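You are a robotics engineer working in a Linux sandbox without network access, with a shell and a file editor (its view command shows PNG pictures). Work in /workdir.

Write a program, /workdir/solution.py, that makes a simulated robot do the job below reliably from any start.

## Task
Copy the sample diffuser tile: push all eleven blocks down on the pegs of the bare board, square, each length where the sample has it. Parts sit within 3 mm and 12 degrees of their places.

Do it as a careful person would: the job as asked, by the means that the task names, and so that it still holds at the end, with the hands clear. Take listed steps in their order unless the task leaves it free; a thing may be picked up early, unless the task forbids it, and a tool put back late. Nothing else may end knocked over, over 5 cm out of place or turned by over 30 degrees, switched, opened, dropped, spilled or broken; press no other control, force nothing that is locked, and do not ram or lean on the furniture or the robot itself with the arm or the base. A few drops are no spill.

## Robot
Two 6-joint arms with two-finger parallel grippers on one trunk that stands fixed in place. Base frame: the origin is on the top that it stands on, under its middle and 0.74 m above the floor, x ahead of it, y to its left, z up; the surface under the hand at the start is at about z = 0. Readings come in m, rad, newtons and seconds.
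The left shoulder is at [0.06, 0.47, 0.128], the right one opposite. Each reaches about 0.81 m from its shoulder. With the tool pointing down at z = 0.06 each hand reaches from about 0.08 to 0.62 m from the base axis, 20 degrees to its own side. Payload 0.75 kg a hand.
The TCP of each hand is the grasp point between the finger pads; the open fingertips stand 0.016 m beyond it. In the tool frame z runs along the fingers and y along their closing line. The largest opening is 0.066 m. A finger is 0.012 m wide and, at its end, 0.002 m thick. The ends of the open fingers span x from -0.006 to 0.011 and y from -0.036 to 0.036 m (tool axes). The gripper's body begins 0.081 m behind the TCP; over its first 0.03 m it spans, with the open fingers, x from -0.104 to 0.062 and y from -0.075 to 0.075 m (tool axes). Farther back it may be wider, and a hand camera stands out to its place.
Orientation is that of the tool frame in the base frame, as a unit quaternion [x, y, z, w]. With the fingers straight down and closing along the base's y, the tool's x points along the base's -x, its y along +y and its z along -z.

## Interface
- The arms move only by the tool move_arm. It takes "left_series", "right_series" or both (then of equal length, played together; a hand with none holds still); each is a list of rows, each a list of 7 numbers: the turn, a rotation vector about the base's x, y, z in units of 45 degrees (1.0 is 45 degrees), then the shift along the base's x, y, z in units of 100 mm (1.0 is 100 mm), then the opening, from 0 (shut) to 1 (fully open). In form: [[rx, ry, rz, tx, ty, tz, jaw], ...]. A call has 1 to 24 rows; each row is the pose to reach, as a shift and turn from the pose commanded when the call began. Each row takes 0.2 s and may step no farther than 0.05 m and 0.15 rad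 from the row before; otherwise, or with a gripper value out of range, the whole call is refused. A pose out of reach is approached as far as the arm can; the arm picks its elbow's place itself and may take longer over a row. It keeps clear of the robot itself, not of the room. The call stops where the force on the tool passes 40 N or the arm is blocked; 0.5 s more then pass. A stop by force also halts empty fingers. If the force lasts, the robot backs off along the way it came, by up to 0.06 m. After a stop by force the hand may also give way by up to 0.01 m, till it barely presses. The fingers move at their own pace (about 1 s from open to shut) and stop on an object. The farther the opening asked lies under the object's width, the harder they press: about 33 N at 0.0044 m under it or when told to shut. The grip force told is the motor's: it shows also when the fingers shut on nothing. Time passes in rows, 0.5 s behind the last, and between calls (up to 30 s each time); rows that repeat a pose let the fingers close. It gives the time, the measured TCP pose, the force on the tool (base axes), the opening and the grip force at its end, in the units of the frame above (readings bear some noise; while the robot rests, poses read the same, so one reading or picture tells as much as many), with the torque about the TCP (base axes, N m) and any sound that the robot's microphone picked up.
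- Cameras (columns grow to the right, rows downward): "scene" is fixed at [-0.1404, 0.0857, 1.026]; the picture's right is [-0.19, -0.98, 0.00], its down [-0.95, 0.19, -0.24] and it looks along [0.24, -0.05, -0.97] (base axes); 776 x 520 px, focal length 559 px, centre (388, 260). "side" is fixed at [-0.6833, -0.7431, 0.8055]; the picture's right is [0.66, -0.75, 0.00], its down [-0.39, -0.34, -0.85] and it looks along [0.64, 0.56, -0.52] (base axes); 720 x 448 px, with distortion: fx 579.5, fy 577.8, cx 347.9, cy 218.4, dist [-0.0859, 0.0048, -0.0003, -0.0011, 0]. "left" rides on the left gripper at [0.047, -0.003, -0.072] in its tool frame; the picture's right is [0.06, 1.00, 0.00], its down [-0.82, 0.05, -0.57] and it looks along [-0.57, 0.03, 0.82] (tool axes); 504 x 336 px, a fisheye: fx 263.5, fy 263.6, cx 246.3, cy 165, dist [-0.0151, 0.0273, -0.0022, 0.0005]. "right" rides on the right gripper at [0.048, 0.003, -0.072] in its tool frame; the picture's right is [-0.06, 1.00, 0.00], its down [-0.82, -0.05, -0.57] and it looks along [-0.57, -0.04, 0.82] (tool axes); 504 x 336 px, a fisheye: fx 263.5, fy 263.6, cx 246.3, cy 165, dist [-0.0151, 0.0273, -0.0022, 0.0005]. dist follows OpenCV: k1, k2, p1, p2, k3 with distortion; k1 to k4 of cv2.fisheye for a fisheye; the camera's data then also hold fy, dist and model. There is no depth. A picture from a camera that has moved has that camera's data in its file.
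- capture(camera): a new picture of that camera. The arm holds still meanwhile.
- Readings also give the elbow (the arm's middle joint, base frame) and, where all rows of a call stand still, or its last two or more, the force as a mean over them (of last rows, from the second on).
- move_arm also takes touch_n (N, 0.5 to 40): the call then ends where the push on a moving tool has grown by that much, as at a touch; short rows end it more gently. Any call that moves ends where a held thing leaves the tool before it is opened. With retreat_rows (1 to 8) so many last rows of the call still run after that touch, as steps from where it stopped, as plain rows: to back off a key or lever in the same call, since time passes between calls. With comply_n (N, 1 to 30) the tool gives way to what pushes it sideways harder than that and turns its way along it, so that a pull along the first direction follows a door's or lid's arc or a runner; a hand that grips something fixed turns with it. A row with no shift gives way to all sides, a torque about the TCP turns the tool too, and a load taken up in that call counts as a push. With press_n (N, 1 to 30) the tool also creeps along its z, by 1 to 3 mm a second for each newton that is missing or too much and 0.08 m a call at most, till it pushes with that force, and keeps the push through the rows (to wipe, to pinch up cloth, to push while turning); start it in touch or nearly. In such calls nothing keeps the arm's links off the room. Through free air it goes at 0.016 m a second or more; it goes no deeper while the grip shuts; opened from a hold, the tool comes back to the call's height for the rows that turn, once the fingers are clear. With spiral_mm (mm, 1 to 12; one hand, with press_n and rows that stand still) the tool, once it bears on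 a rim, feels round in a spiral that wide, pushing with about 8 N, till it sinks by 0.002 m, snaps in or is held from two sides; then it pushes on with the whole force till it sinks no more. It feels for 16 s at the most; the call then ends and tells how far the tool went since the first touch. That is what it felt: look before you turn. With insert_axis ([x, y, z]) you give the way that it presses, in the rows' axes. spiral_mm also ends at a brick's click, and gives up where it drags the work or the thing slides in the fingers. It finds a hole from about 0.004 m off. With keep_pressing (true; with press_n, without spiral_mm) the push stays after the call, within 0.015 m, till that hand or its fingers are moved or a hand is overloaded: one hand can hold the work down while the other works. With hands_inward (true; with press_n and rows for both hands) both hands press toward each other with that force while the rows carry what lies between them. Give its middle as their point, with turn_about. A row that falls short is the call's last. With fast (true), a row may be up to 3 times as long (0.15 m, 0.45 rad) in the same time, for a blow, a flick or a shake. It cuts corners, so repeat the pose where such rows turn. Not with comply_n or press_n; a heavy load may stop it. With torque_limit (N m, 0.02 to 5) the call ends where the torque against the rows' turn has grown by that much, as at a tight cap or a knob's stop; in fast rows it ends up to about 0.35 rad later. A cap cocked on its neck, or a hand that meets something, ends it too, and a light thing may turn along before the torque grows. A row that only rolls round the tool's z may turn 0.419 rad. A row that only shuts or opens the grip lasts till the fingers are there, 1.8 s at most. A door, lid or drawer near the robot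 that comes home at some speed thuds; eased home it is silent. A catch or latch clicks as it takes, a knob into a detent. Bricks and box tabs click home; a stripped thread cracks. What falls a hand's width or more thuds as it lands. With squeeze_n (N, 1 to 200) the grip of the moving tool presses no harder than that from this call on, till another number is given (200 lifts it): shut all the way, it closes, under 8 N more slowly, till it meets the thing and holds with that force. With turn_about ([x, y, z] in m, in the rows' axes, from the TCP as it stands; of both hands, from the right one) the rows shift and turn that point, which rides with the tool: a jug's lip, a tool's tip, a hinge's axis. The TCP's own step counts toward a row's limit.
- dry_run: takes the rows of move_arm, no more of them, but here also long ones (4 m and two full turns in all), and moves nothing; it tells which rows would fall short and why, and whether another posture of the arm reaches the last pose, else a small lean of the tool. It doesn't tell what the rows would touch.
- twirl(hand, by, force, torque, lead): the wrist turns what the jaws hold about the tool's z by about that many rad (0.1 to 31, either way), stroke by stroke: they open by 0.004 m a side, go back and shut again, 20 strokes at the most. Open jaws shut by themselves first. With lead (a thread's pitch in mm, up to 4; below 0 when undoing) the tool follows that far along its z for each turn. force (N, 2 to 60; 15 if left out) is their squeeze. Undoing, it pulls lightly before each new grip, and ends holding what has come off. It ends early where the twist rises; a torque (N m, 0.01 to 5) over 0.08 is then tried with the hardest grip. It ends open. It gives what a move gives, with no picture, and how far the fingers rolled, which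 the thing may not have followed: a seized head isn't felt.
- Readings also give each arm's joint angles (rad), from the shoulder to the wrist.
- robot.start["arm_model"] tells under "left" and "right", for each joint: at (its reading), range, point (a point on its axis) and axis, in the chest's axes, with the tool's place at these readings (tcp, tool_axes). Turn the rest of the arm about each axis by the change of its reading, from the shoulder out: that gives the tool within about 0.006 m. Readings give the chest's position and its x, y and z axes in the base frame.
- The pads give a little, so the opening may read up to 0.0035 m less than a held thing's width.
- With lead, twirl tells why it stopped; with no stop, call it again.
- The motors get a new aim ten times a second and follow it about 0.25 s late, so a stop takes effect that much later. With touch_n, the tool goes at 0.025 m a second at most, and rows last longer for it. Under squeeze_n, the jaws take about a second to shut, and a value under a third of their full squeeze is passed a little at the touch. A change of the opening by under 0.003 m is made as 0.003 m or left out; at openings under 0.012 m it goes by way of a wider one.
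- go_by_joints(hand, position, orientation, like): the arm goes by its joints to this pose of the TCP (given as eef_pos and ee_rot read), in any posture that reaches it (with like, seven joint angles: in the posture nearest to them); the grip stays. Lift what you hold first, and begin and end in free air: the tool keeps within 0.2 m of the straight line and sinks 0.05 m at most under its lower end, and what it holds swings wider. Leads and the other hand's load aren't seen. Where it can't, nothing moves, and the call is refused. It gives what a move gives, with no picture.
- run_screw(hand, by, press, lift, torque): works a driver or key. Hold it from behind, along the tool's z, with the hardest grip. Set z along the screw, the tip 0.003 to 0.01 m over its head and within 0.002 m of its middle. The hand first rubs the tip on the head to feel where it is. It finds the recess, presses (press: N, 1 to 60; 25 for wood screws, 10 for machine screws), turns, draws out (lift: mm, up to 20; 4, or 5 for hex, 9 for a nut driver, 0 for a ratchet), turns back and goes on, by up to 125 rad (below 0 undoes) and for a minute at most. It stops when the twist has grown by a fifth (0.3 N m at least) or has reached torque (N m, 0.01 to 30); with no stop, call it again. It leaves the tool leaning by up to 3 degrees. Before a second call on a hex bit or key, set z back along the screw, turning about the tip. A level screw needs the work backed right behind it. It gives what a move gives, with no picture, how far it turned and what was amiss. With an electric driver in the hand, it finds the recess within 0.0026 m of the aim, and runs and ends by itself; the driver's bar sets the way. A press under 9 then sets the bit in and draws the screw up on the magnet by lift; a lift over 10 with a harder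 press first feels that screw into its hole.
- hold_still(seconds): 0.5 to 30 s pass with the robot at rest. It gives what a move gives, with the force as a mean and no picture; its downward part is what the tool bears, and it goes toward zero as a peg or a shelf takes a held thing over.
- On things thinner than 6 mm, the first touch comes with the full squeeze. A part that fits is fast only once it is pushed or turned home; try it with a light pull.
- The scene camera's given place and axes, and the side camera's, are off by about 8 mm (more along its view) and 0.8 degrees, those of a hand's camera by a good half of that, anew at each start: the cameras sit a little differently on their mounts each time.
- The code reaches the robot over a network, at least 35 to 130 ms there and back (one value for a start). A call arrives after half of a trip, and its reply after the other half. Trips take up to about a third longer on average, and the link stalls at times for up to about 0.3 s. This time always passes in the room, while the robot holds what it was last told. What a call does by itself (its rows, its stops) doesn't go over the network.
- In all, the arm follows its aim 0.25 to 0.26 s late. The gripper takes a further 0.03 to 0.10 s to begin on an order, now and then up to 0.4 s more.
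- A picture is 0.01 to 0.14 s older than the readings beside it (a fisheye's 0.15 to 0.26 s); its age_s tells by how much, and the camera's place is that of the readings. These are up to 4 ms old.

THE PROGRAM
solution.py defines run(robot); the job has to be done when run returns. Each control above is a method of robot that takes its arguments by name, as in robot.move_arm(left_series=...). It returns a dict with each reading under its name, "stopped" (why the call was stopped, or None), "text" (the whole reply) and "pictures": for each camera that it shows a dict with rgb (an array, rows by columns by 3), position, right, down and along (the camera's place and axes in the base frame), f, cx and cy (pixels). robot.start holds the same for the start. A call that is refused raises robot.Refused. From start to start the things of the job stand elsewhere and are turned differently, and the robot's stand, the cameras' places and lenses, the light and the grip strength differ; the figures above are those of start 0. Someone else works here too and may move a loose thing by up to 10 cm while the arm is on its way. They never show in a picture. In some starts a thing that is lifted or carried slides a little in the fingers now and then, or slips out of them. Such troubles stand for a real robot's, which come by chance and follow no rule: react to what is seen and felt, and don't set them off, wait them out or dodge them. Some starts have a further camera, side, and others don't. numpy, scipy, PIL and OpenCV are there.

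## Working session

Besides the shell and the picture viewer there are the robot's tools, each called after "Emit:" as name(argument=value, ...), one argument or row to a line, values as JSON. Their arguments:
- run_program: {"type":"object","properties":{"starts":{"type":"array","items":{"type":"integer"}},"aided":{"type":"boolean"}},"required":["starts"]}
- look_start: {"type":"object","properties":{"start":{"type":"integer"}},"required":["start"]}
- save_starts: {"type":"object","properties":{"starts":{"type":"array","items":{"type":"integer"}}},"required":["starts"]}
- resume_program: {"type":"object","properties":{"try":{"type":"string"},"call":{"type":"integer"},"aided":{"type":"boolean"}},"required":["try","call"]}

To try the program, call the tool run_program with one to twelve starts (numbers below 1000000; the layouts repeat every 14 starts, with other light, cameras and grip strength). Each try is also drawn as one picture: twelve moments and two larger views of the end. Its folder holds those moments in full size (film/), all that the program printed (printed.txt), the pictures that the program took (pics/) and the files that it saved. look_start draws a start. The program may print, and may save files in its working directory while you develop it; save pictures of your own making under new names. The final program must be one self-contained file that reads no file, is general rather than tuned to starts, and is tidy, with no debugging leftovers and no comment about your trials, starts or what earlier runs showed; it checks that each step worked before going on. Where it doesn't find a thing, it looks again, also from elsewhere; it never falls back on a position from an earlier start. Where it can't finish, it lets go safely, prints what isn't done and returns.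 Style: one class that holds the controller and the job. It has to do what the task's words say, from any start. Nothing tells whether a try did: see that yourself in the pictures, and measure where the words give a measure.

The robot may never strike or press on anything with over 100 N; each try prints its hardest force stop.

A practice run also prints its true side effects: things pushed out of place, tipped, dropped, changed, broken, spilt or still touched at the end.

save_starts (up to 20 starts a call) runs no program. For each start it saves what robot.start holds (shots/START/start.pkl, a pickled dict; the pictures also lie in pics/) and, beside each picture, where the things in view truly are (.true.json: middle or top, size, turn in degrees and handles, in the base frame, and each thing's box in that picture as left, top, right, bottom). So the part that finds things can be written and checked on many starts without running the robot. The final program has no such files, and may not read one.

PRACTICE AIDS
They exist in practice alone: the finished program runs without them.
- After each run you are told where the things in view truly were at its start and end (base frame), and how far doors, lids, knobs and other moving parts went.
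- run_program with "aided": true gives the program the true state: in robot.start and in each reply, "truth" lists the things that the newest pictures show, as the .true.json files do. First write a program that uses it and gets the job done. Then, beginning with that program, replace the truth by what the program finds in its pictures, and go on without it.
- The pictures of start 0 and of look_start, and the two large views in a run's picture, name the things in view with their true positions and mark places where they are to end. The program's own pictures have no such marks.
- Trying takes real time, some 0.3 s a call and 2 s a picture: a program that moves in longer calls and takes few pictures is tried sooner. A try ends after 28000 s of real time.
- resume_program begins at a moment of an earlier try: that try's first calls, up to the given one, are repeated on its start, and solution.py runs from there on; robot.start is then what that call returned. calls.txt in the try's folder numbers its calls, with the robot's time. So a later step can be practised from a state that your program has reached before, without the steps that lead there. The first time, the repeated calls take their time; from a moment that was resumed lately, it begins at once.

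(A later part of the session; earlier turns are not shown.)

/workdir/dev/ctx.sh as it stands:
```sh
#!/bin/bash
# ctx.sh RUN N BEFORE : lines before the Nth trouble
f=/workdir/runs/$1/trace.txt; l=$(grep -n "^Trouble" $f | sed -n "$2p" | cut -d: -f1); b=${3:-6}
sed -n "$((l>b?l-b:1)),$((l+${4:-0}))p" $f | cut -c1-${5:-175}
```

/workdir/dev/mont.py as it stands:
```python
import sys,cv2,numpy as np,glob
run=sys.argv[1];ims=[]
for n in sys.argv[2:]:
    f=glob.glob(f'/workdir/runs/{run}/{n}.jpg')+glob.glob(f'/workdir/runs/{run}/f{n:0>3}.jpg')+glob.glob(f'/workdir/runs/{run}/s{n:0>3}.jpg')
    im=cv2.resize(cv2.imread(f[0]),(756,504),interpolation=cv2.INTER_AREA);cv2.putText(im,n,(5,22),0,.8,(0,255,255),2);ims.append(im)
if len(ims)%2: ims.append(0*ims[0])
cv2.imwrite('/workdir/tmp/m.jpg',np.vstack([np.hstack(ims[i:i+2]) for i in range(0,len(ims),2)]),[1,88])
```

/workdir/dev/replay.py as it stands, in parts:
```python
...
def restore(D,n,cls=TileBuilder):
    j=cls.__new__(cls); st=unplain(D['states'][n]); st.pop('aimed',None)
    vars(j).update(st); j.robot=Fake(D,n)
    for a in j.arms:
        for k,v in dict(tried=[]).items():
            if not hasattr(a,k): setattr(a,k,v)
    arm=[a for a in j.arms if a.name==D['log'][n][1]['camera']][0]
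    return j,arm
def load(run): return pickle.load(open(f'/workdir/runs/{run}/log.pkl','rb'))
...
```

Emit:
run_program(
  starts=[0,1,2,3,4,5,7,13],
  aided=true,
)

```text
start 0: the program ran to its end; ended at 381 s after 350 calls; force stops 0; side effects: none; picture: runs/023_start0/film.png
truly, at the start (base frame, m): pegged diffuser board middle [0.162, -0.006, 0.015], turned -65.0 degrees; medium diffuser block middle [0.02, 0.186, 0.028], turned -102.0 degrees; short diffuser block middle [0.089, -0.236, 0.015], turned -75.0 degrees; long diffuser block middle [0.25, -0.155, 0.04], turned -76.0 degrees; short diffuser block middle [0.128, 0.216, 0.015], turned -99.0 degrees; short diffuser block middle [0.175, -0.326, 0.015], turned -75.0 degrees; extra long diffuser block middle [0.026, 0.094, 0.053], turned -103.0 degrees; long diffuser block middle [0.211, 0.199, 0.04], turned -89.0 degrees; long diffuser block middle [0.003, -0.237, 0.04], turned -72.0 degrees; short diffuser block middle [0.238, 0.269, 0.015], turned -118.0 degrees; extra long diffuser block middle [0.111, -0.159, 0.053], turned -73.0 degrees; medium diffuser block middle [0.206, -0.226, 0.028], turned -109.0 degrees; sample diffuser tile middle [0.391, -0.04, 0.062], turned -83.0 degrees; sample sign middle [0.441, -0.312, 0.107], turned -100.0 degrees; offcuts carton middle [0.5, 0.408, 0.06], turned -86.0 degrees
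truly, at the end (base frame, m): pegged diffuser board middle [0.162, -0.01, 0.015], turned -65.0 degrees; medium diffuser block middle [0.22, -0.046, 0.046], turned -65.0 degrees; short diffuser block middle [0.12, -0.009, 0.033], turned 116.0 degrees; long diffuser block middle [0.135, -0.044, 0.058], turned -66.0 degrees; short diffuser block middle [0.152, -0.077, 0.033], turned -65.0 degrees; short diffuser block middle [0.138, 0.041, 0.033], turned -65.0 degrees; extra long diffuser block middle [0.154, 0.008, 0.071], turned 115.0 degrees; long diffuser block middle [0.172, 0.058, 0.058], turned -66.0 degrees; long diffuser block middle [0.186, -0.061, 0.058], turned -155.0 degrees; short diffuser block middle [0.188, 0.023, 0.033], turned -65.0 degrees; extra long diffuser block middle [0.204, -0.011, 0.071], turned -65.0 degrees; medium diffuser block middle [0.104, 0.026, 0.046], turned -155.0 degrees; sample sign middle [0.441, -0.312, 0.107], turned -100.0 degrees; offcuts carton middle [0.5, 0.408, 0.06], turned -86.0 degrees

start 1: the program ran to its end; ended at 372 s after 339 calls; force stops 0; side effects: none; picture: runs/023_start1/film.png
truly, at the start (base frame, m): pegged diffuser board middle [0.159, -0.03, 0.015], turned -79.0 degrees; medium diffuser block middle [-0.033, 0.087, 0.028], turned -63.0 degrees; short diffuser block middle [0.164, -0.324, 0.015], turned -87.0 degrees; long diffuser block middle [0.177, -0.219, 0.04], turned -110.0 degrees; short diffuser block middle [0.044, 0.186, 0.015], turned -78.0 degrees; short diffuser block middle [0.236, -0.308, 0.015], turned -94.0 degrees; extra long diffuser block middle [0.143, 0.123, 0.053], turned -77.0 degrees; long diffuser block middle [0.163, 0.215, 0.04],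 turned -113.0 degrees; long diffuser block middle [0.025, -0.155, 0.04], turned -63.0 degrees; short diffuser block middle [0.295, 0.224, 0.015], turned -78.0 degrees; extra long diffuser block middle [0.337, -0.122, 0.053], turned -61.0 degrees; medium diffuser block middle [0.085, -0.231, 0.028], turned -122.0 degrees; sample diffuser tile middle [0.402, 0.076, 0.062], turned -82.0 degrees; sample sign middle [0.395, -0.314, 0.107], turned -57.0 degrees; offcuts carton middle [0.5, 0.408, 0.06], turned -86.0 degrees
truly, at the end (base frame, m): pegged diffuser board middle [0.159, -0.026, 0.015], turned -79.0 degrees; medium diffuser block middle [0.11, 0.023, 0.046], turned -169.0 degrees; short diffuser block middle [0.132, -0.09, 0.033], turned 101.0 degrees; long diffuser block middle [0.125, -0.052, 0.058], turned -78.0 degrees; short diffuser block middle [0.192, 0.0, 0.033], turned -79.0 degrees; short diffuser block middle [0.118, -0.015, 0.033], turned 101.0 degrees; extra long diffuser block middle [0.155, -0.007, 0.071], turned -79.0 degrees; long diffuser block middle [0.185, 0.037, 0.058], turned -79.0 degrees; long diffuser block middle [0.17, -0.082, 0.058], turned -79.0 degrees; short diffuser block middle [0.148, 0.03, 0.033], turned -79.0 degrees; extra long diffuser block middle [0.2, -0.038, 0.071], turned -169.0 degrees; medium diffuser block middle [0.207, -0.075, 0.046], turned -79.0 degrees; sample sign middle [0.395, -0.314, 0.107], turned -57.0 degrees; offcuts carton middle [0.5, 0.408, 0.06], turned -86.0 degrees

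start 2: the program ran to its end; ended at 412 s after 349 calls; force stops 0; side effects: none; picture: runs/023_start2/film.png
truly, at the start (base frame, m): pegged diffuser board middle [0.158, 0.051, 0.015], turned -74.0 degrees; medium diffuser block middle [0.027, 0.12, 0.028], turned -117.0 degrees; short diffuser block middle [0.078, -0.257, 0.015], turned -95.0 degrees; long diffuser block middle [0.123, -0.137, 0.04], turned -109.0 degrees; short diffuser block middle [0.113, 0.313, 0.015], turned -129.0 degrees; short diffuser block middle [0.145, -0.23, 0.015], turned -96.0 degrees; extra long diffuser block middle [0.127, 0.243, 0.053], turned -65.0 degrees; long diffuser block middle [0.239, 0.234, 0.04], turned -72.0 degrees; long diffuser block middle [-0.021, -0.17, 0.04], turned -73.0 degrees; short diffuser block middle [0.313, 0.28, 0.015], turned -72.0 degrees; extra long diffuser block middle [0.191, -0.133, 0.053], turned -81.0 degrees; medium diffuser block middle [0.163, -0.301, 0.028], turned -83.0 degrees; sample sign middle [0.49, -0.141, 0.107], turned -103.0 degrees; sample diffuser tile middle [0.377, 0.121, 0.062], turned -101.0 degrees; offcuts carton middle [0.5, 0.458, 0.06], turned -86.0 degrees
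truly, at the end (base frame, m): pegged diffuser board middle [0.157, 0.048, 0.015], turned -73.0 degrees; medium diffuser block middle [0.104, 0.092, 0.046], turned 107.0 degrees; short diffuser block middle [0.137, -0.017, 0.033], turned -73.0 degrees; long diffuser block middle [0.173, -0.007, 0.058], turned 17.0 degrees; short diffuser block middle [0.188, 0.078, 0.033], turned 16.0 degrees; short diffuser block middle [0.115, 0.056, 0.033], turned 17.0 degrees; extra long diffuser block middle [0.151, 0.066, 0.071], turned -73.0 degrees; long diffuser block middle [0.177, 0.114, 0.058], turned -73.0 degrees; long diffuser block middle [0.127, 0.02, 0.058], turned 17.0 degrees; short diffuser block middle [0.141, 0.103, 0.033], turned -164.0 degrees; extra long diffuser block middle [0.199, 0.042, 0.071], turned -73.0 degrees; medium diffuser block middle [0.21, 0.004, 0.046], turned -73.0 degrees; offcuts carton middle [0.5, 0.458, 0.06], turned -86.0 degrees; sample diffuser tile middle [0.377, 0.121, 0.062], turned -101.0 degrees
Trouble: the left arm was stopped on its way

start 3: the program ran to its end; ended at 407 s after 395 calls; force stops 0; side effects: none; picture: runs/023_start3/film.png
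truly, at the start (base frame, m): pegged diffuser board middle [0.159, -0.049, 0.015], turned -114.0 degrees; medium diffuser block middle [0.002, 0.092, 0.028], turned -124.0 degrees; short diffuser block middle [0.136, -0.329, 0.015], turned -110.0 degrees; long diffuser block middle [0.002, -0.117, 0.04], turned -64.0 degrees; short diffuser block middle [0.098, 0.246, 0.015], turned -97.0 degrees; short diffuser block middle [0.204, -0.375, 0.015], turned -86.0 degrees; extra long diffuser block middle [0.095, 0.153, 0.053], turned -97.0 degrees; long diffuser block middle [0.174, 0.111, 0.04], turned -97.0 degrees; long diffuser block middle [0.03, -0.213, 0.04], turned -83.0 degrees; short diffuser block middle [0.219, 0.215, 0.015], turned -96.0 degrees; extra long diffuser block middle [0.233, -0.266, 0.053], turned -91.0 degrees; medium diffuser block middle [0.2, -0.209, 0.028], turned -76.0 degrees; sample diffuser tile middle [0.4, 0.008, 0.062], turned -126.0 degrees; offcuts carton middle [0.5, 0.408, 0.06], turned -86.0 degrees; sample sign middle [0.393, -0.321, 0.107], turned -109.0 degrees
truly, at the end (base frame, m): pegged diffuser board middle [0.163, -0.061, 0.015], turned -113.0 degrees; medium diffuser block middle [0.15, 0.006, 0.046], turned 67.0 degrees; short diffuser block middle [0.106, -0.099, 0.033], turned -23.0 degrees; long diffuser block middle [0.12, -0.064, 0.058], turned 67.0 degrees; short diffuser block middle [0.185, -0.009, 0.033], turned -113.0 degrees; short diffuser block middle [0.205, -0.059, 0.033], turned 157.0 degrees; extra long diffuser block middle [0.17, -0.043, 0.071], turned -113.0 degrees; long diffuser block middle [0.22, -0.024, 0.058], turned -113.0 degrees; long diffuser block middle [0.14, -0.114, 0.058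], turned -23.0 degrees; short diffuser block middle [0.135, -0.029, 0.033], turned -113.0 degrees; extra long diffuser block middle [0.19, -0.094, 0.071], turned -114.0 degrees; medium diffuser block middle [0.176, -0.128, 0.046], turned -113.0 degrees; sample sign middle [0.393, -0.321, 0.107], turned -109.0 degrees; offcuts carton middle [0.5, 0.408, 0.06], turned -86.0 degrees
Trouble: the beige block is not as it was
Trouble: the orange block is not as it was

start 4: the program ran to its end; ended at 478 s after 490 calls; force stops 0; side effects: none; picture: runs/023_start4/film.png
truly, at the start (base frame, m): pegged diffuser board middle [0.165, -0.069, 0.015], turned -96.0 degrees; medium diffuser block middle [0.099, 0.099, 0.028], turned -103.0 degrees; short diffuser block middle [-0.003, -0.314, 0.015], turned -80.0 degrees; long diffuser block middle [0.188, -0.25, 0.04], turned -100.0 degrees; short diffuser block middle [0.0, 0.172, 0.015], turned -124.0 degrees; short diffuser block middle [0.24, -0.316, 0.015], turned -65.0 degrees; extra long diffuser block middle [0.106, 0.202, 0.053], turned -62.0 degrees; long diffuser block middle [0.228, 0.131, 0.04], turned -77.0 degrees; long diffuser block middle [0.017, -0.223, 0.04], turned -70.0 degrees; short diffuser block middle [0.202, 0.214, 0.015], turned -102.0 degrees; extra long diffuser block middle [0.291, -0.199, 0.053], turned -109.0 degrees; medium diffuser block middle [0.121, -0.292, 0.028], turned -58.0 degrees; sample diffuser tile middle [0.362, 0.056, 0.062], turned -81.0 degrees; sample sign middle [0.49, -0.238, 0.107], turned -61.0 degrees; offcuts carton middle [0.5, 0.408, 0.06], turned -86.0 degrees
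truly, at the end (base frame, m): pegged diffuser board middle [0.168, -0.068, 0.015], turned -95.0 degrees; medium diffuser block middle [0.136, -0.008, 0.046], turned 175.0 degrees; short diffuser block middle [0.173, -0.011, 0.033], turned 84.0 degrees; long diffuser block middle [0.129, -0.084, 0.058], turned -95.0 degrees; short diffuser block middle [0.133, -0.045, 0.033], turned -5.0 degrees; short diffuser block middle [0.208, -0.052, 0.033], turned -95.0 degrees; extra long diffuser block middle [0.17, -0.049, 0.071], turned -95.0 degrees; long diffuser block middle [0.211, -0.014, 0.058], turned -95.0 degrees; long diffuser block middle [0.163, -0.124, 0.058], turned 175.0 degrees; short diffuser block middle [0.125, -0.122, 0.033], turned -95.0 degrees; extra long diffuser block middle [0.205, -0.09, 0.071], turned -95.0 degrees; medium diffuser block middle [0.201, -0.129, 0.046], turned 175.0 degrees; offcuts carton middle [0.5, 0.408, 0.06], turned -86.0 degrees; sample sign middle [0.49, -0.238, 0.107], turned -61.0 degrees
Trouble: the block does not find its peg

start 5: the program ran to its end; ended at 393 s after 365 calls; force stops 0; side effects: none; picture: runs/023_start5/film.png
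truly, at the start (base frame, m): pegged diffuser board middle [0.153, -0.06, 0.015], turned -97.0 degrees; medium diffuser block middle [-0.034, 0.119, 0.028], turned -67.0 degrees; short diffuser block middle [0.127, -0.304, 0.015], turned -67.0 degrees; long diffuser block middle [0.117, -0.229, 0.04], turned -103.0 degrees; short diffuser block middle [0.162, 0.234, 0.015], turned -83.0 degrees; short diffuser block middle [0.227, -0.275, 0.015], turned -109.0 degrees; extra long diffuser block middle [0.141, 0.131, 0.053], turned -100.0 degrees; long diffuser block middle [0.252, 0.178, 0.04], turned -43.0 degrees; long diffuser block middle [0.0, -0.146, 0.04], turned -118.0 degrees; short diffuser block middle [0.114, 0.317, 0.015], turned -120.0 degrees; extra long diffuser block middle [0.273, -0.193, 0.053], turned -127.0 degrees; medium diffuser block middle [0.187, -0.214, 0.028], turned -100.0 degrees; sample diffuser tile middle [0.428, 0.094, 0.062], turned -56.0 degrees; offcuts carton middle [0.5, 0.408, 0.06], turned -86.0 degrees; sample sign middle [0.456, -0.253, 0.107], turned -79.0 degrees
truly, at the end (base frame, m): pegged diffuser board middle [0.154, -0.056, 0.015], turned -97.0 degrees; medium diffuser block middle [0.123, 0.005, 0.046], turned 173.0 degrees; short diffuser block middle [0.161, 0.001, 0.033], turned -97.0 degrees; long diffuser block middle [0.113, -0.07, 0.058], turned -97.0 degrees; short diffuser block middle [0.118, -0.032, 0.033], turned 173.0 degrees; short diffuser block middle [0.109, -0.108, 0.033], turned -97.0 degrees; extra long diffuser block middle [0.156, -0.037, 0.071], turned -97.0 degrees; long diffuser block middle [0.198, -0.004, 0.058], turned -97.0 degrees; long diffuser block middle [0.147, -0.113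, 0.058], turned -7.0 degrees; short diffuser block middle [0.194, -0.042, 0.033], turned -7.0 degrees; extra long diffuser block middle [0.189, -0.08, 0.071], turned -96.0 degrees; medium diffuser block middle [0.184, -0.117, 0.046], turned -7.0 degrees; offcuts carton middle [0.5, 0.408, 0.06], turned -86.0 degrees; sample sign middle [0.456, -0.253, 0.107], turned -79.0 degrees

start 7: the program ran to its end; ended at 254 s after 197 calls; force stops 0; side effects: none; picture: runs/023_start7/film.png
truly, at the start (base frame, m): pegged diffuser board middle [0.175, -0.04, 0.015], turned -102.0 degrees; medium diffuser block middle [0.009, 0.102, 0.028], turned -98.0 degrees; short diffuser block middle [-0.026, -0.327, 0.015], turned -134.0 degrees; long diffuser block middle [0.172, -0.209, 0.04], turned -89.0 degrees; short diffuser block middle [0.124, 0.311, 0.015], turned -70.0 degrees; short diffuser block middle [0.31, -0.287, 0.015], turned -74.0 degrees; extra long diffuser block middle [0.15, 0.118, 0.053], turned -127.0 degrees; long diffuser block middle [0.108, 0.188, 0.04], turned -107.0 degrees; long diffuser block middle [0.034, -0.196, 0.04], turned -93.0 degrees; short diffuser block middle [0.305, 0.222, 0.015], turned -74.0 degrees; extra long diffuser block middle [0.241, -0.26, 0.053], turned -59.0 degrees; medium diffuser block middle [0.12, -0.266, 0.028], turned -83.0 degrees; sample diffuser tile middle [0.417, 0.072, 0.062], turned -58.0 degrees; sample sign middle [0.453, -0.326, 0.107], turned -99.0 degrees; offcuts carton middle [0.5, 0.408, 0.06], turned -86.0 degrees
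truly, at the end (base frame, m): pegged diffuser board middle [0.176, -0.038, 0.015], turned -101.0 degrees; medium diffuser block middle [0.214, 0.28, 0.018], turned -135.0 degrees; short diffuser block middle [0.128, -0.087, 0.033], turned -10.0 degrees; long diffuser block middle [0.172, -0.209, 0.04], turned -89.0 degrees; short diffuser block middle [0.142, -0.013, 0.033], turned -11.0 degrees; short diffuser block middle [0.186, 0.017, 0.033], turned 79.0 degrees; extra long diffuser block middle [0.15, 0.118, 0.053], turned -127.0 degrees; long diffuser block middle [0.108, 0.188, 0.04], turned -107.0 degrees; long diffuser block middle [0.034, -0.196, 0.04], turned -93.0 degrees; short diffuser block middle [0.216, -0.027, 0.033], turned -101.0 degrees; extra long diffuser block middle [0.241, -0.26, 0.053], turned -59.0 degrees; medium diffuser block middle [0.202, -0.101, 0.046], turned 79.0 degrees; sample diffuser tile middle [0.417, 0.072, 0.062], turned -58.0 degrees; offcuts carton middle [0.5, 0.408, 0.06], turned -86.0 degrees; sample sign middle [0.453, -0.326, 0.107], turned -99.0 degrees
Trouble: the orange block is the wrong way round
Trouble: the left arm was stopped on its way
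Trouble: the way is out of reach of the left arm
Trouble: the way is out of reach of the left arm
Trouble: the way is out of reach of the left arm
Trouble: the way is out of reach of the left arm
Trouble: the way is out of reach of the left arm
Trouble: the way is out of reach of the left arm
Trouble: the way is out of reach of the left arm
Trouble: the way is out of reach of the left arm
Not done: 1 orange still to be seated.
Not done: 3 teal still to be seated.
Not done: 2 brown still to be seated.
Trouble: the way is out of reach of the left arm
Trouble: the way is out of reach of the left arm
Trouble: the way is out of reach of the left arm

start 13: the program ran to its end; ended at 366 s after 348 calls; force stops 0; side effects: none; picture: runs/023_start13/film.png
truly, at the start (base frame, m): pegged diffuser board middle [0.169, 0.008, 0.015], turned -107.0 degrees; medium diffuser block middle [0.132, 0.199, 0.028], turned -84.0 degrees; short diffuser block middle [-0.011, -0.265, 0.015], turned -134.0 degrees; long diffuser block middle [0.129, -0.161, 0.04], turned -68.0 degrees; short diffuser block middle [0.067, 0.291, 0.015], turned -97.0 degrees; short diffuser block middle [0.253, -0.279, 0.015], turned -64.0 degrees; extra long diffuser block middle [0.007, 0.082, 0.053], turned -67.0 degrees; long diffuser block middle [0.28, 0.24, 0.04], turned -115.0 degrees; long diffuser block middle [0.047, -0.179, 0.04], turned -67.0 degrees; short diffuser block middle [0.355, 0.274, 0.015], turned -55.0 degrees; extra long diffuser block middle [0.224, -0.148, 0.053], turned -86.0 degrees; medium diffuser block middle [0.122, -0.27, 0.028], turned -78.0 degrees; sample diffuser tile middle [0.368, 0.039, 0.062], turned -107.0 degrees; sample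 sign middle [0.411, -0.281, 0.107], turned -65.0 degrees; offcuts carton middle [0.5, 0.458, 0.06], turned -86.0 degrees
truly, at the end (base frame, m): pegged diffuser board middle [0.169, 0.005, 0.015], turned -107.0 degrees; medium diffuser block middle [0.149, 0.071, 0.046], turned -107.0 degrees; short diffuser block middle [0.211, 0.013, 0.033], turned 163.0 degrees; long diffuser block middle [0.152, -0.05, 0.058], turned 163.0 degrees; short diffuser block middle [0.116, -0.038, 0.033], turned 163.0 degrees; short diffuser block middle [0.185, 0.06, 0.033], turned 74.0 degrees; extra long diffuser block middle [0.174, 0.024, 0.071], turned -107.0 degrees; long diffuser block middle [0.222, 0.049, 0.058], turned 163.0 degrees; long diffuser block middle [0.127, -0.002, 0.058], turned -107.0 degrees; short diffuser block middle [0.138, 0.035, 0.033], turned 73.0 degrees; extra long diffuser block middle [0.2, -0.023, 0.071], turned -107.0 degrees; medium diffuser block middle [0.188, -0.061, 0.046], turned -107.0 degrees; sample sign middle [0.411, -0.281, 0.107], turned -65.0 degrees; offcuts carton middle [0.5, 0.458, 0.06], turned -86.0 degrees
```

```bash
cd /workdir; ls runs/023_start7 | grep -v "^[fs][0-9]"; dev/ctx.sh 023_start7 1 6 24 200; echo ----2; dev/ctx.sh 023_start2 1 5 3 220; echo ----3; dev/ctx.sh 023_start3 1 3 3 200;  dev/ctx.sh 023_start3 2 3 3 200
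```

```text
calls.txt
film
film.png
log.pkl
pics
printed.txt
solution.py
trace.txt
144 r m 0.89/762 b0.88 E [ 4.1 -5.   2.   1.3  1.9 -5.6]  F [ 0.  0. -1.] 0.1s
144 seated 3 seen 1.00 friction [ -2.24 -12.45 -15.     3.57   2.09  -3.06   4.22   9.54  10.65   1.64   2.54   3.58]
== move left orange [ 16.78 103.33] cell 8 cost 4.7 pitch 0 0.4s
148 l m 0.93/522 b0.91 E [-2.3 -0.8 -0.1 -0.4  1.8 -2.2] pick err [-6.53  0.38 73.88 -0.62  0.89 -0.44] seen 1.00 hole 0.02 F [ 0.  2. -1.] 0.1s
150 l m 0.93/508 b0.86 E [-2.  -2.   0.1 -0.3  1.7 -1.9] pick err [ 0.    1.11 27.55  0.35 -0.12  0.5 ] seen 0.99 hole -0.05 F [-0.  0.  1.] 0.1s
152 l m 0.95/512 b0.88 E [-0.9 -1.6 -0.4 -0.4  1.7 -1.7] pick err [ 0.85  0.48 -1.39  0.03  0.05 -0.05] seen 1.00 hole 0.17 F [-1. -1.  1.] 0.1s
Trouble: the orange block is the wrong way round
155 stock [('br', 158, 117, 52), ('te', 42, -199, 40), ('te', 181, -211, 40), ('te', 115, 187, 40), ('br', 251, -263, 52), ('or', 16, 101, 28)]
== move left orange [ 16.49 100.84] cell None cost 4.2 pitch 55 1.7s
   target [112.5 320.   18. ] axis [1. 0. 0.]
158 l m 0.72/823 b0.63 E [ 1.8  2.8 -9.8  3.5  1.4 -0.7] pick err [-9.53 -1.49 59.74 -0.07  0.73 -2.55] seen 1.00 hole 0.01 F [1. 1. 0.] 0.3s
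160 l m 0.68/677 b0.48 E [ 1.1  2.4 -9.1  3.1  1.5 -0.6] pick err [ 1.93  0.08 28.73  0.1  -0.35  0.55] seen 0.91 hole 0.00 F [-1. -0.  1.] 0.3s
162 l m 0.75/478 b0.23 E [ 1.9  2.8 -9.5  3.3  1.1 -0.7] pick err [ 2.07 -0.02 -0.83  0.23 -0.23 -1.01] seen 1.00 hole 0.00 F [-0. -2.  0.] 0.2s
164 l m 0.72/488 b0.26 E [  1.3   2.9 -10.    3.3   1.2  -0.7] pick err [-0.4  -1.14 -0.71 -0.39  0.26  0.11] seen 0.97 hole 0.00 F [2. 2. 1.] 0.2s
165 gripped 0.035 23.0
167 l m 0.97/78 b0.00 E [ 2.3 -1.9  3.1 -2.7  0.5 -1.1] held 0.99 foot [32.81  0.11 33.16] low 37.0 F [ 2. -1. -1.] 0.1s
169 l m 1.00/55 b0.00 E [ 2.9 -2.1  3.4 -2.8  0.4 -0.9] held 1.00 foot [32.7   0.13 33.47] low 10.6 F [-0.  0.  1.] 0.1s
173 l m 0.98/210 b0.00 E [ 2.8 -2.6  2.1 -3.1  0.5 -1. ]  F [ 0.  0. -2.] 0.1s
== move left orange [167.23 320.06] cell None cost 5.3 pitch 105 2.6s
   target [239.45 260.55  18.  ] axis [-0.71  0.71  0.  ]
176 l m 0.94/262 b0.00 E [ 0.5 -3.8  2.1 -2.3  0.9 -1.7] pick err [ 0.28 -1.31 69.71 -0.59  0.41  0.06] seen 0.93 hole 0.00 F [ 1. -1.  0.] 0.1s
178 l m 0.98/237 b0.00 E [ 0.6 -2.3  2.3 -2.2  0.7 -1.4] pick err [-1.77  1.23 29.07 -0.15  0.27 -0.21] seen 1.00 hole 0.00 F [0. 0. 1.] 0.1s
180 l m 0.98/260 b0.00 E [ 1.  -2.2  2.3 -3.1  0.7 -1.4] pick err [-1.41 -0.85  0.46 -0.83  0.19 -0.07] seen 1.00 hole 0.00 F [ 0. -1.  2.] 0.1s
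181 gripped 0.0352 23.1
183 l m 0.92/62 b0.00 E [ 1.4 -0.2  1.7 -1.4  1.4 -1.1] held 0.99 foot [-41.06   0.2   -2.2 ] low 34.2 F [ 1. -3. -2.] 0.1s
185 l m 0.87/38 b0.00 E [ 1.4  0.3  1.8 -1.3  1.2 -1.1] held 0.98 foot [-41.01   0.19  -2.24] low 10.9 F [ 0. -0.  0.] 0.1s
189 l m 0.99/223 b0.00 E [ 1.2  1.2  0.5 -1.5  2.  -1.1]  F [-1.  1. -1.] 0.1s
== move left orange [240.17 260.82] cell None cost 4.0 pitch 65 1.0s
   target [220. 240.   0.] axis [ 0. -0.  1.]
193 l m 0.98/304 b0.20 E [ 5.6 -3.6  3.9 -1.1 -0.9 -1.6] pick err [ 4.45 -4.44 74.06 -1.75 -1.08  0.06] seen 1.00 hole 0.00 F [ 1. -1.  0.] 0.1s
195 l m 0.99/258 b0.00 E [ 6.  -3.1  4.1 -0.9 -0.5 -1.4] pick err [ 0.54  0.28 28.71  0.51  0.59  0.07] seen 1.00 hole 0.00 F [1. 1. 1.] 0.1s
----2
80 seated 9 seen 0.95 friction [ -0.6  -21.2  -15.07   1.84   3.75  -3.89   5.19  10.32   9.62   1.55   2.61   5.02]
== move left beige [123.46 315.22] cell 1 cost 7.5 pitch 0 0.4s
85 l m 0.98/292 b0.07 E [11.2 -6.1  2.1 -1.2 -1.4  3. ] pick err [ 7.39  0.25 71.23  0.27 -0.14  1.32] seen 1.00 hole 0.02 F [0. 0. 1.] 0.1s
87 l m 0.92/294 b0.00 E [11.4 -6.9  2.1 -1.3 -1.1  2.9] pick err [ 0.28  0.54 30.78  0.03  0.57  0.55] seen 1.00 hole 0.02 F [1. 1. 1.] 0.1s
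88 move_arm ["left hand out of reach, approached as far as the arm can: row 2 (row 2: the arm would meet the robot's body; short by 0.007 m and 0.0 rad)"]
Trouble: the left arm was stopped on its way
93 stock [('br', 206, -133, 52), ('or', 178, -302, 27), ('te', -7, -172, 40), ('te', 137, -138, 40), ('br', 139, 244, 53), ('or', 38, 120, 27), ('te', 251, 235, 40), ('be', 123, 313, 15)]
== move left beige [123.36 313.24] cell 1 cost 10.3 pitch 0 0.3s
97 l m 0.98/286 b0.00 E [11.  -7.6  2.6 -1.3 -1.6  2.7] pick err [-0.07 -1.54 69.32  0.49 -0.39 -0.14] seen 1.00 hole 0.01 F [-0.  0.  0.] 0.1s
----3
== move left beige [226.4  212.54] cell 9 cost 2.3 pitch 0 1.0s
14 l m 0.77/523 b0.96 E [ 8.  -0.   1.4  0.7 -1.6  0.1] pick err [-5.96 14.66 57.76  0.11 -1.66 -0.92] seen 0.53 hole -0.01 F [-1.  2.  1.] 0.1s
14 stock [('br', 103, 152, 52), ('te', 182, 107, 40), ('be', 147, -334, 15), ('be', 216, -380, 15), ('be', 105, 243, 15), ('te', 11, -120, 40), ('te', 40, -218, 40), ('br', 244, -269, 52), ('or', 210,
Trouble: the beige block is not as it was
17 stock [('br', 104, 151, 52), ('te', 183, 108, 40), ('be', 147, -335, 15), ('be', 215, -380, 15), ('be', 105, 243, 15), ('te', 11, -121, 40), ('te', 40, -218, 40), ('br', 244, -270, 52), ('or', 211,
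== move left beige [226.72 212.49] cell 9 cost 2.4 pitch 0 1.0s
20 l m 1.00/226 b0.97 E [ 5.9 -1.7  1.9  1.5 -0.  -0.1] pick err [-1.21  0.15 69.    0.94  1.72 -0.01] seen 1.00 hole -0.00 F [-0.  2. -0.] 0.1s
== move right orange [ 213.31 -207.72] cell 3 cost 0.2 pitch 0 0.6s
145 r m 0.83/853 b0.97 E [0.1 4.2 4.2 4.2 2.  0.8] pick err [ 0.59 -4.66 73.8   0.13 -0.61 -0.69] seen 0.00 hole -0.02 F [ 1.  2. -0.] 0.1s
145 stock [('br', 101, 155, 53), ('te', 181, 112, 40), ('te', 9, -118, 40), ('te', 38, -215, 40), ('br', 243, -267, 52), ('or', 7, 92, 27), ('or', 141, -213, 27)]
Trouble: the orange block is not as it was
148 stock [('br', 103, 154, 53), ('te', 182, 112, 40), ('te', 10, -118, 40), ('te', 39, -215, 40), ('br', 243, -268, 52), ('or', 8, 92, 27), ('or', 141, -213, 27)]
== move right orange [ 140.92 -212.67] cell 3 cost 0.1 pitch 0 0.6s
151 r m 0.94/775 b0.97 E [-3.6  4.   5.3  3.9  3.1  0.7] pick err [-1.39 -2.72 66.85 -0.82  0.33 -0.57] seen 1.00 hole 0.02 F [ 1. -0.  0.] 0.1s
```

```bash
cd /workdir; dev/ctx.sh 023_start7 2 2 4 260; python3 dev/mont.py 023_start7 152 167 193 195
```

```text
195 l m 0.99/258 b0.00 E [ 6.  -3.1  4.1 -0.9 -0.5 -1.4] pick err [ 0.54  0.28 28.71  0.51  0.59  0.07] seen 1.00 hole 0.00 F [1. 1. 1.] 0.1s
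196 move_arm ["left hand out of reach, approached as far as the arm can: row 1 (row 1: the arm would meet the robot's body; short by 0.016 m and 0.0 rad)"]
Trouble: the left arm was stopped on its way
Trouble: the way is out of reach of the left arm
Trouble: the way is out of reach of the left arm
Trouble: the way is out of reach of the left arm
Trouble: the way is out of reach of the left arm
```

View /workdir/tmp/m.jpg

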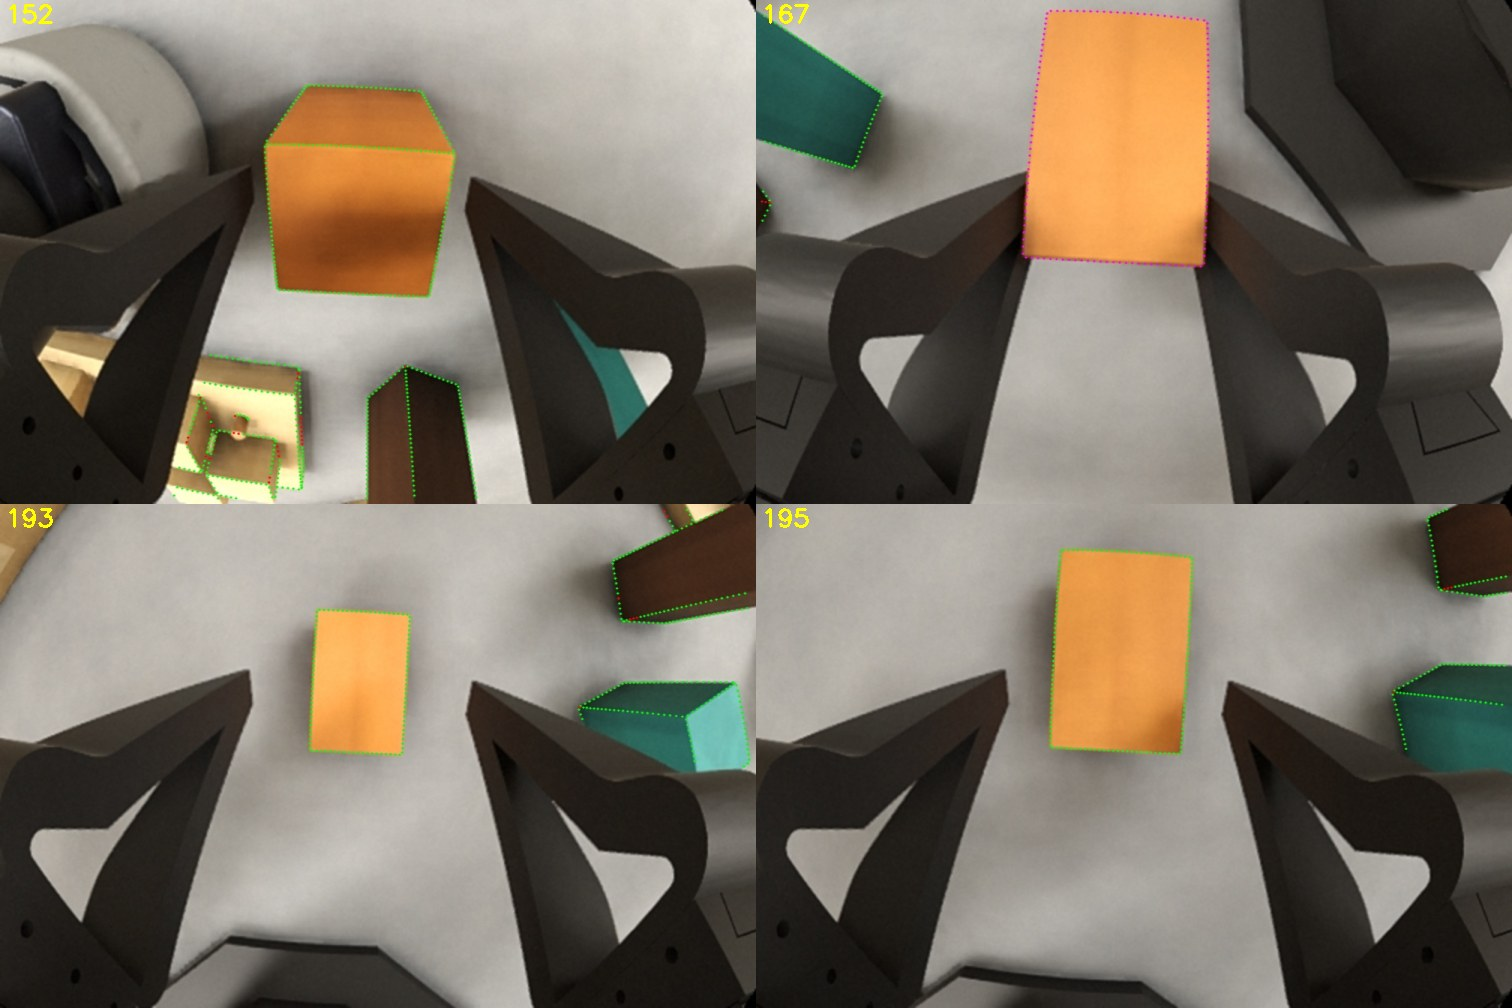

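```bash
cd /workdir; cat > dev/t31.py <<'E'
import sys; sys.path.insert(0,'/workdir/dev')
from replay import *
P=builtins.print
D=load(sys.argv[1]); side=sys.argv[2]
for n in range(int(sys.argv[3]),min(int(sys.argv[4])+1,len(D['log']))):
    name,kw,r=D['log'][n]
    P(n,name,r.get(side+'_joint angles'),r.get(side+'_eef_pos'),r.get(side+'_elbow'),r['text'][:200] if name=='dry_run' else '')
P(np.array(D['log'][0][2]['arm_model'][side]['range']).T)
E
python3 dev/t31.py 023_start7 left 190 199;  python3 dev/t31.py 023_start2 left 86 89; python3 dev/t31.py 023_start2 left 96 101
```

```text
190 dry_run None None None every row is in reach
191 move_arm [0.915, -0.342, 0.0, 2.424, -0.086, 0.817, -2.072] [0.2315, 0.2672, 0.0906] [0.033, 0.505, 0.4309] 
192 move_arm [0.953, -0.614, 0.0, 2.634, -0.124, 0.684, -2.869] [0.2068, 0.291, 0.0975] [-0.012, 0.5709, 0.4071] 
193 capture None None None 
194 move_arm [0.96, -0.487, 0.0, 2.726, -0.168, 0.51, -2.817] [0.2021, 0.295, 0.0515] [0.01, 0.5419, 0.421] 
195 capture None None None 
196 move_arm [0.963, -0.449, 0.0, 2.751, -0.185, 0.443, -2.796] [0.2009, 0.2946, 0.0402] [0.0162, 0.5329, 0.4241] 
197 go_by_joints [0.963, -0.449, 0.0, 2.752, -0.171, 0.445, -2.808] [0.1995, 0.2945, 0.0398] [0.0162, 0.5329, 0.4241] 
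[[-3.05 -1.82  0.    0.03 -3.05 -1.83 -3.05]
 [ 3.05  1.22  0.    3.11  3.05  2.2   3.05]]
86 move_arm [1.208, -0.482, 0.0, 2.644, 0.021, 1.012, -2.653] [0.1122, 0.3229, 0.0546] [0.0291, 0.5509, 0.4221] 
87 capture None None None 
88 move_arm [1.227, -0.408, 0.0, 2.693, 0.01, 0.888, -2.637] [0.111, 0.3222, 0.0311] [0.0382, 0.5311, 0.4269] 
89 go_by_joints [1.232, -0.407, 0.0, 2.693, 0.005, 0.887, -2.634] [0.1111, 0.3224, 0.0308] [0.039, 0.5301, 0.4269] 
[[-3.05 -1.82  0.    0.03 -3.05 -1.83 -3.05]
 [ 3.05  1.22  0.    3.11  3.05  2.2   3.05]]
96 move_arm [1.223, -0.56, 0.0, 2.548, 0.009, 1.189, -2.639] [0.1122, 0.3207, 0.0926] [0.023, 0.572, 0.4139] 
97 capture None None None 
98 move_arm [1.218, -0.482, 0.0, 2.646, 0.014, 1.005, -2.653] [0.1123, 0.3218, 0.0541] [0.0299, 0.551, 0.4212] 
99 capture None None None 
100 move_arm [1.229, -0.379, 0.0, 2.702, 0.007, 0.852, -2.637] [0.1118, 0.3215, 0.0243] [0.041, 0.5229, 0.429] 
101 capture None None None 
[[-3.05 -1.82  0.    0.03 -3.05 -1.83 -3.05]
 [ 3.05  1.22  0.    3.11  3.05  2.2   3.05]]
```

```bash
cd /workdir; dev/ctx.sh 023_start4 1 126 0 150 | awk 'NR<26 || NR>118'
```

```text
306 l m 0.85/649 b0.87 E [ 5.3  5.2  1.9  0.2 -1.8 -2.7] pick err [-0.14  0.39 66.97  0.99  0.47 -0.75] seen 0.97 hole 0.01 F [-0. -1.  2.] 0.1s
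308 l m 0.87/710 b0.89 E [ 4.6  5.1  1.3  0.1 -1.7 -2.8] pick err [-2.18  0.79 29.97  0.09 -0.18 -0.1 ] seen 0.92 hole -0.03 F [1. 0. 1.] 0.1s
310 l m 0.88/763 b0.89 E [ 3.   5.2  0.5  0.1 -1.6 -2.7] pick err [-2.    0.08 -2.18 -0.01  0.06 -0.27] seen 0.96 hole -0.01 F [-1.  0.  2.] 0.1s
312 l m 0.89/760 b0.90 E [ 3.4  5.3  0.4  0.1 -1.6 -2.6] pick err [ 0.35  0.09  2.66 -1.04 -0.04  0.04] seen 0.96 hole -0.04 F [ 0. -3.  0.] 0.1s
314 l m 0.89/759 b0.90 E [ 3.4  5.2  0.9  0.1 -1.6 -2.5] pick err [-0.58  0.58 -0.72 -0.3  -0.06 -0.28] seen 0.96 hole -0.03 F [0. 1. 1.] 0.1s
315 gripped 0.035 32.8
317 l m 0.76/176 b0.90 E [ 5.3  4.  -0.3 -0.1 -1.6 -2.3] off [ 1.87 -0.42] z 123.9 tilt 0.6 yaw 0.2 | held 0.97 foot [18.22  0.66 98.22] F [-2.  5. -3
    steer -1.0 1.0 z 108.0
319 l m 0.82/205 b0.88 E [ 4.9  3.7  0.1  0.1 -1.4 -2.5] off [-2.3   3.63] z 102.7 tilt 0.8 yaw -0.0 | held 0.96 foot [18.19  0.61 98.22] F [ 1. -5.  
    steer -0.0 -0.0 z 88.7
321 l m 0.85/217 b0.90 E [ 4.1  4.1  0.2  0.  -1.7 -2.7] off [-1.6   1.25] z 87.5 tilt 0.3 yaw -0.0 | held 0.98 foot [18.25  0.61 98.18] F [ 0. -5.  1
    steer -0.0 -0.0 z 83.0
323 l m 0.83/204 b0.91 E [ 4.5  3.4  0.5 -0.2 -1.7 -2.8] off [ 0.25 -2.93] z 84.1 tilt 0.7 yaw 0.0 | held 0.99 foot [18.24  0.61 98.19] F [-1.  1. -1.
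    steer -0.0 -0.0 z 83.0
325 l m 0.83/220 b0.89 E [ 4.1  4.2 -0.8  0.1 -1.8 -2.9] off [-0.75 -0.15] z 83.9 tilt 0.2 yaw 0.0 | held 0.98 foot [18.24  0.62 98.18] F [-1.  5. -2.
    steer -0.0 -0.0 z 75.0
327 l m 0.82/202 b0.89 E [ 4.1  4.  -0.2  0.1 -1.7 -3. ] off [-0.17 -1.72] z 83.6 tilt 0.4 yaw 0.0 | held 0.98 foot [18.24  0.61 98.2 ] F [-0.  1.  0.
    steer -0.0 -0.0 z 83.0
329 l m 0.82/203 b0.88 E [ 4.2  3.8 -0.2 -0.1 -1.8 -3.1] off [-0.02 -1.95] z 82.5 tilt 0.4 yaw -0.1 | held 0.98 foot [18.25  0.6  98.18] F [-1.  2. -1
    steer -0.0 -0.0 z 75.0
331 l m 0.85/236 b0.89 E [ 4.3  3.7  0.5 -0.  -1.7 -3.2] off [-1.7   3.04] z 75.1 tilt 0.9 yaw -0.0 | held 0.99 foot [18.29  0.59 98.16] F [-0. -1.  1
    steer -0.0 -0.0 z 61.1
333 l m 0.87/247 b0.89 E [ 3.9  3.7  0.8  0.  -1.8 -3.2] off [-0.91  1.12] z 57.4 tilt 0.7 yaw 0.2 | held 0.99 foot [18.3   0.64 98.16] F [ 0. -1.  1.
    steer -0.0 -0.0 z 50.0
335 l m 0.88/248 b0.91 E [ 3.7  3.8  0.5  0.  -1.8 -3.1] off [ 0.19 -2.26] z 53.7 tilt 0.2 yaw 0.2 | held 0.99 foot [18.31  0.59 98.15] F [0. 0. 0.] 0
429 l m 0.83/239 b0.87 E [ 1.7  3.5 -0.2  0.2 -1.7 -4.3] off [ 0.55 -2.88] z 63.0 tilt 1.8 yaw 0.2 | held 0.94 foot [18.32  0.42 98.07] F [-1.  1. -1.
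    steer -0.0 -0.0 z 58.0
431 l m 0.85/239 b0.90 E [ 1.5  3.6 -0.2  0.2 -1.8 -4.2] off [ 0.51 -2.83] z 63.0 tilt 1.8 yaw 0.2 | held 0.92 foot [18.33  0.44 98.12] F [-0. -0. -1.
    steer -0.0 -0.0 z 58.0
433 l m 0.85/241 b0.89 E [ 1.4  3.7 -0.3  0.2 -1.8 -4.2] off [ 0.5  -2.84] z 62.9 tilt 1.8 yaw 0.2 | held 0.92 foot [18.33  0.44 98.13] F [-0. -0. -0.
    steer -0.0 -0.0 z 58.0
435 l m 0.86/241 b0.91 E [ 1.3  3.7 -0.4  0.2 -1.8 -4.2] off [ 0.53 -2.9 ] z 62.8 tilt 1.8 yaw 0.3 | held 0.93 foot [18.31  0.42 98.13] F [-1.  1. -0.
    steer -0.0 -0.0 z 58.0
Trouble: the block does not find its peg
```

```bash
cd /workdir; grep -E "^(33[5-9]|3[4-6][0-9]|42[0-9]) l m" runs/023_start4/trace.txt | sed 's/.*off/off/' | cut -c1-100; python3 - <<'E'
import sys; sys.path.insert(0,'/workdir/dev')
from replay import *
P=builtins.print
D=load('023_start4')
for n in [337,339,341,343,345,347,349,351,421,423,425,427,429,431,433]:
    j,arm=restore(D,n); P(n,arm.q*1e3,'lag',(arm.aim-arm.q)*1e3,'bias',arm.friction[:,0]*1e3,'play',arm.friction[:,1]*1e3)
E
```

```text
off [ 0.19 -2.26] z 53.7 tilt 0.2 yaw 0.2 | held 0.99 foot [18.31  0.59 98.15] F [0. 0. 0.] 0.1s
off [ 1.41 -2.53] z 60.3 tilt 0.5 yaw 0.1 | held 0.99 foot [18.3   0.6  98.15] F [ 1. -4. -0.] 0.1s
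off [ 1.2  -2.56] z 59.7 tilt 0.5 yaw 0.1 | held 0.99 foot [18.31  0.59 98.14] F [-1.  1. -0.] 0.1s
off [ 0.66 -0.63] z 59.2 tilt 0.2 yaw 0.1 | held 0.99 foot [18.3   0.61 98.15] F [-1.  1. -1.] 0.1s
off [-0.33  1.63] z 53.6 tilt 0.8 yaw 0.1 | held 0.98 foot [18.28  0.63 98.16] F [-1.  4. -2.] 0.1s
off [ 1.81 -2.46] z 61.1 tilt 0.6 yaw 0.2 | held 0.99 foot [18.29  0.55 98.16] F [ 0. -3.  0.] 0.1s
off [-1.67  2.22] z 55.6 tilt 0.4 yaw 0.1 | held 0.99 foot [18.27  0.55 98.16] F [ 1. -4.  0.] 0.1s
off [-0.57  0.95] z 56.7 tilt 0.2 yaw 0.2 | held 0.99 foot [18.29  0.55 98.16] F [ 1. -2.  0.] 0.1s
off [ 1.77 -5.31] z 57.7 tilt 1.5 yaw 0.3 | held 0.99 foot [18.33  0.53 98.1 ] F [-1. -0. -0.] 0.1s
off [ 1.7 -5. ] z 57.5 tilt 1.4 yaw 0.2 | held 0.99 foot [18.33  0.52 98.09] F [ 0.  0. -0.] 0.1s
off [ 1.72 -5.  ] z 57.1 tilt 1.4 yaw 0.1 | held 0.99 foot [18.33  0.5  98.1 ] F [ 1. -1. -0.] 0.1s
off [ 0.3  -2.88] z 61.6 tilt 1.4 yaw 0.2 | held 0.99 foot [18.28  0.59 98.12] F [ 1. -1. -2.] 0.1s
off [ 1.46 -2.3 ] z 61.8 tilt 1.4 yaw 0.1 | held 0.99 foot [18.28  0.57 98.17] F [-1.  5. -1.] 0.1s
off [ 1.17 -2.09] z 62.5 tilt 1.3 yaw 0.1 | held 0.99 foot [18.29  0.58 98.17] F [ 1.  2. -1.] 0.1s
off [ 1.37 -2.73] z 62.6 tilt 1.4 yaw 0.1 | held 0.99 foot [18.31  0.55 98.11] F [-1.  1. -1.] 0.1s
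off [ 1.34 -2.77] z 62.6 tilt 1.4 yaw 0.1 | held 0.99 foot [18.31  0.55 98.1 ] F [-0.  0.  0.] 0.1s
off [ 1.32 -2.83] z 62.5 tilt 1.4 yaw 0.1 | held 0.99 foot [18.31  0.55 98.1 ] F [-1.  1. -2.] 0.1s
off [ 1.31 -2.87] z 62.5 tilt 1.4 yaw 0.1 | held 0.99 foot [18.3   0.55 98.11] F [-1.  0.  0.] 0.1s
off [ 0.42 -2.7 ] z 63.2 tilt 1.8 yaw 0.2 | held 0.92 foot [18.33  0.46 98.11] F [-1.  2. -1.] 0.1s
off [ 0.47 -2.8 ] z 63.1 tilt 1.8 yaw 0.2 | held 0.93 foot [18.3   0.43 98.09] F [-1.  2. -1.] 0.1s
off [ 0.52 -2.74] z 62.9 tilt 1.7 yaw 0.1 | held 0.93 foot [18.35  0.44 98.12] F [-1.  2. -1.] 0.1s
off [ 0.54 -2.79] z 62.9 tilt 1.7 yaw 0.1 | held 0.93 foot [18.33  0.44 98.13] F [ 0.  1. -0.] 0.1s
off [ 0.55 -2.88] z 63.0 tilt 1.8 yaw 0.2 | held 0.94 foot [18.32  0.42 98.07] F [-1.  1. -1.] 0.1s
337 [1325.  468. 1093.   99. 1374. -311.] lag [ -3.58 -37.97  -7.9    3.67   2.54  -4.45] bias [  0.97 -30.68   0.57   3.52  -9.41   3.37] play [ 5.55 10.37  8.62  1.66  2.89  5.17]
339 [1325.  466. 1096.  101. 1377. -311.] lag [ -3.58 -14.91 -10.9    1.67  -0.39  -4.45] bias [  0.97 -30.68   0.57   3.52  -9.41   3.37] play [ 5.55 10.37  8.62  1.66  2.89  5.17]
341 [1323.  468. 1096.  101. 1379. -311.] lag [ -1.58 -16.91 -10.9    1.67   1.14  -4.45] bias [  0.97 -30.68   0.57   3.52  -9.41   3.37] play [ 5.55 10.37  8.62  1.66  2.89  5.17]
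343 [1323.  475. 1101.  101. 1382. -311.] lag [ -1.58 -10.43 -15.9    1.67  -1.86  -4.45] bias [  0.97 -30.68   0.57   3.52  -9.41   3.37] play [ 5.55 10.37  8.62  1.66  2.89  5.17]
345 [1323.  461. 1101.   99. 1367. -311.] lag [ -1.58 -35.22 -15.9    3.67  -1.31  -4.45] bias [  0.97 -30.68   0.57   3.52  -9.41   3.37] play [ 5.55 10.37  8.62  1.66  2.89  5.17]
347 [1323.  461. 1119.  105. 1368. -311.] lag [ -1.58 -35.22   1.15   2.14  -2.31  -4.73] bias [  0.97 -30.68   0.57   3.52  -9.41   3.37] play [ 5.55 10.37  8.62  1.66  2.89  5.17]
349 [1323.  457. 1121.  103. 1361. -311.] lag [ -1.58 -31.22 -18.58   1.29   4.69  -3.96] bias [  0.97 -30.68   0.57   3.52  -9.41   3.37] play [ 5.55 10.37  8.62  1.66  2.89  5.17]
351 [1323.  457. 1121.  103. 1339. -312.] lag [ -1.58  -7.29 -18.58   1.29   3.67  -4.98] bias [  0.97 -30.68   0.57   3.52  -9.41   3.37] play [ 5.55 10.37  8.62  1.66  2.89  5.17]
421 [1323.  436. 1136.  106. 1337. -312.] lag [ -1.58 -10.85 -18.02  -0.36   2.52  -6.12] bias [  0.97 -30.68   0.57   3.52  -9.41   3.37] play [ 5.55 10.37  8.62  1.66  2.89  5.17]
423 [1323.  436. 1136.  106. 1337. -312.] lag [ -1.58 -10.96 -18.02  -0.25   1.34  -4.89] bias [  0.97 -30.68   0.57   3.52  -9.41   3.37] play [ 5.55 10.37  8.62  1.66  2.89  5.17]
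425 [1323.  438. 1134.  106. 1339. -312.] lag [ -1.58 -13.19 -16.02  -0.26  -0.25  -4.98] bias [  0.97 -30.68   0.57   3.52  -9.41   3.37] play [ 5.55 10.37  8.62  1.66  2.89  5.17]
427 [1323.  438. 1134.  106. 1339. -312.] lag [ -1.58 -11.5  -16.02  -0.21   1.56  -4.98] bias [  0.97 -30.68   0.57   3.52  -9.41   3.37] play [ 5.55 10.37  8.62  1.66  2.89  5.17]
429 [1323.  438. 1134.  106. 1337. -312.] lag [ -1.58 -11.47 -16.02  -0.19   3.75  -4.98] bias [  0.97 -30.68   0.57   3.52  -9.41   3.37] play [ 5.55 10.37  8.62  1.66  2.89  5.17]
431 [1323.  438. 1134.  106. 1337. -312.] lag [ -1.58 -11.3  -16.02  -0.05   2.11  -5.08] bias [  0.97 -30.68   0.57   3.52  -9.41   3.37] play [ 5.55 10.37  8.62  1.66  2.89  5.17]
433 [1323.  438. 1134.  106. 1337. -312.] lag [ -1.58 -11.32 -16.02  -0.1    1.92  -5.39] bias [  0.97 -30.68   0.57   3.52  -9.41   3.37] play [ 5.55 10.37  8.62  1.66  2.89  5.17]
```

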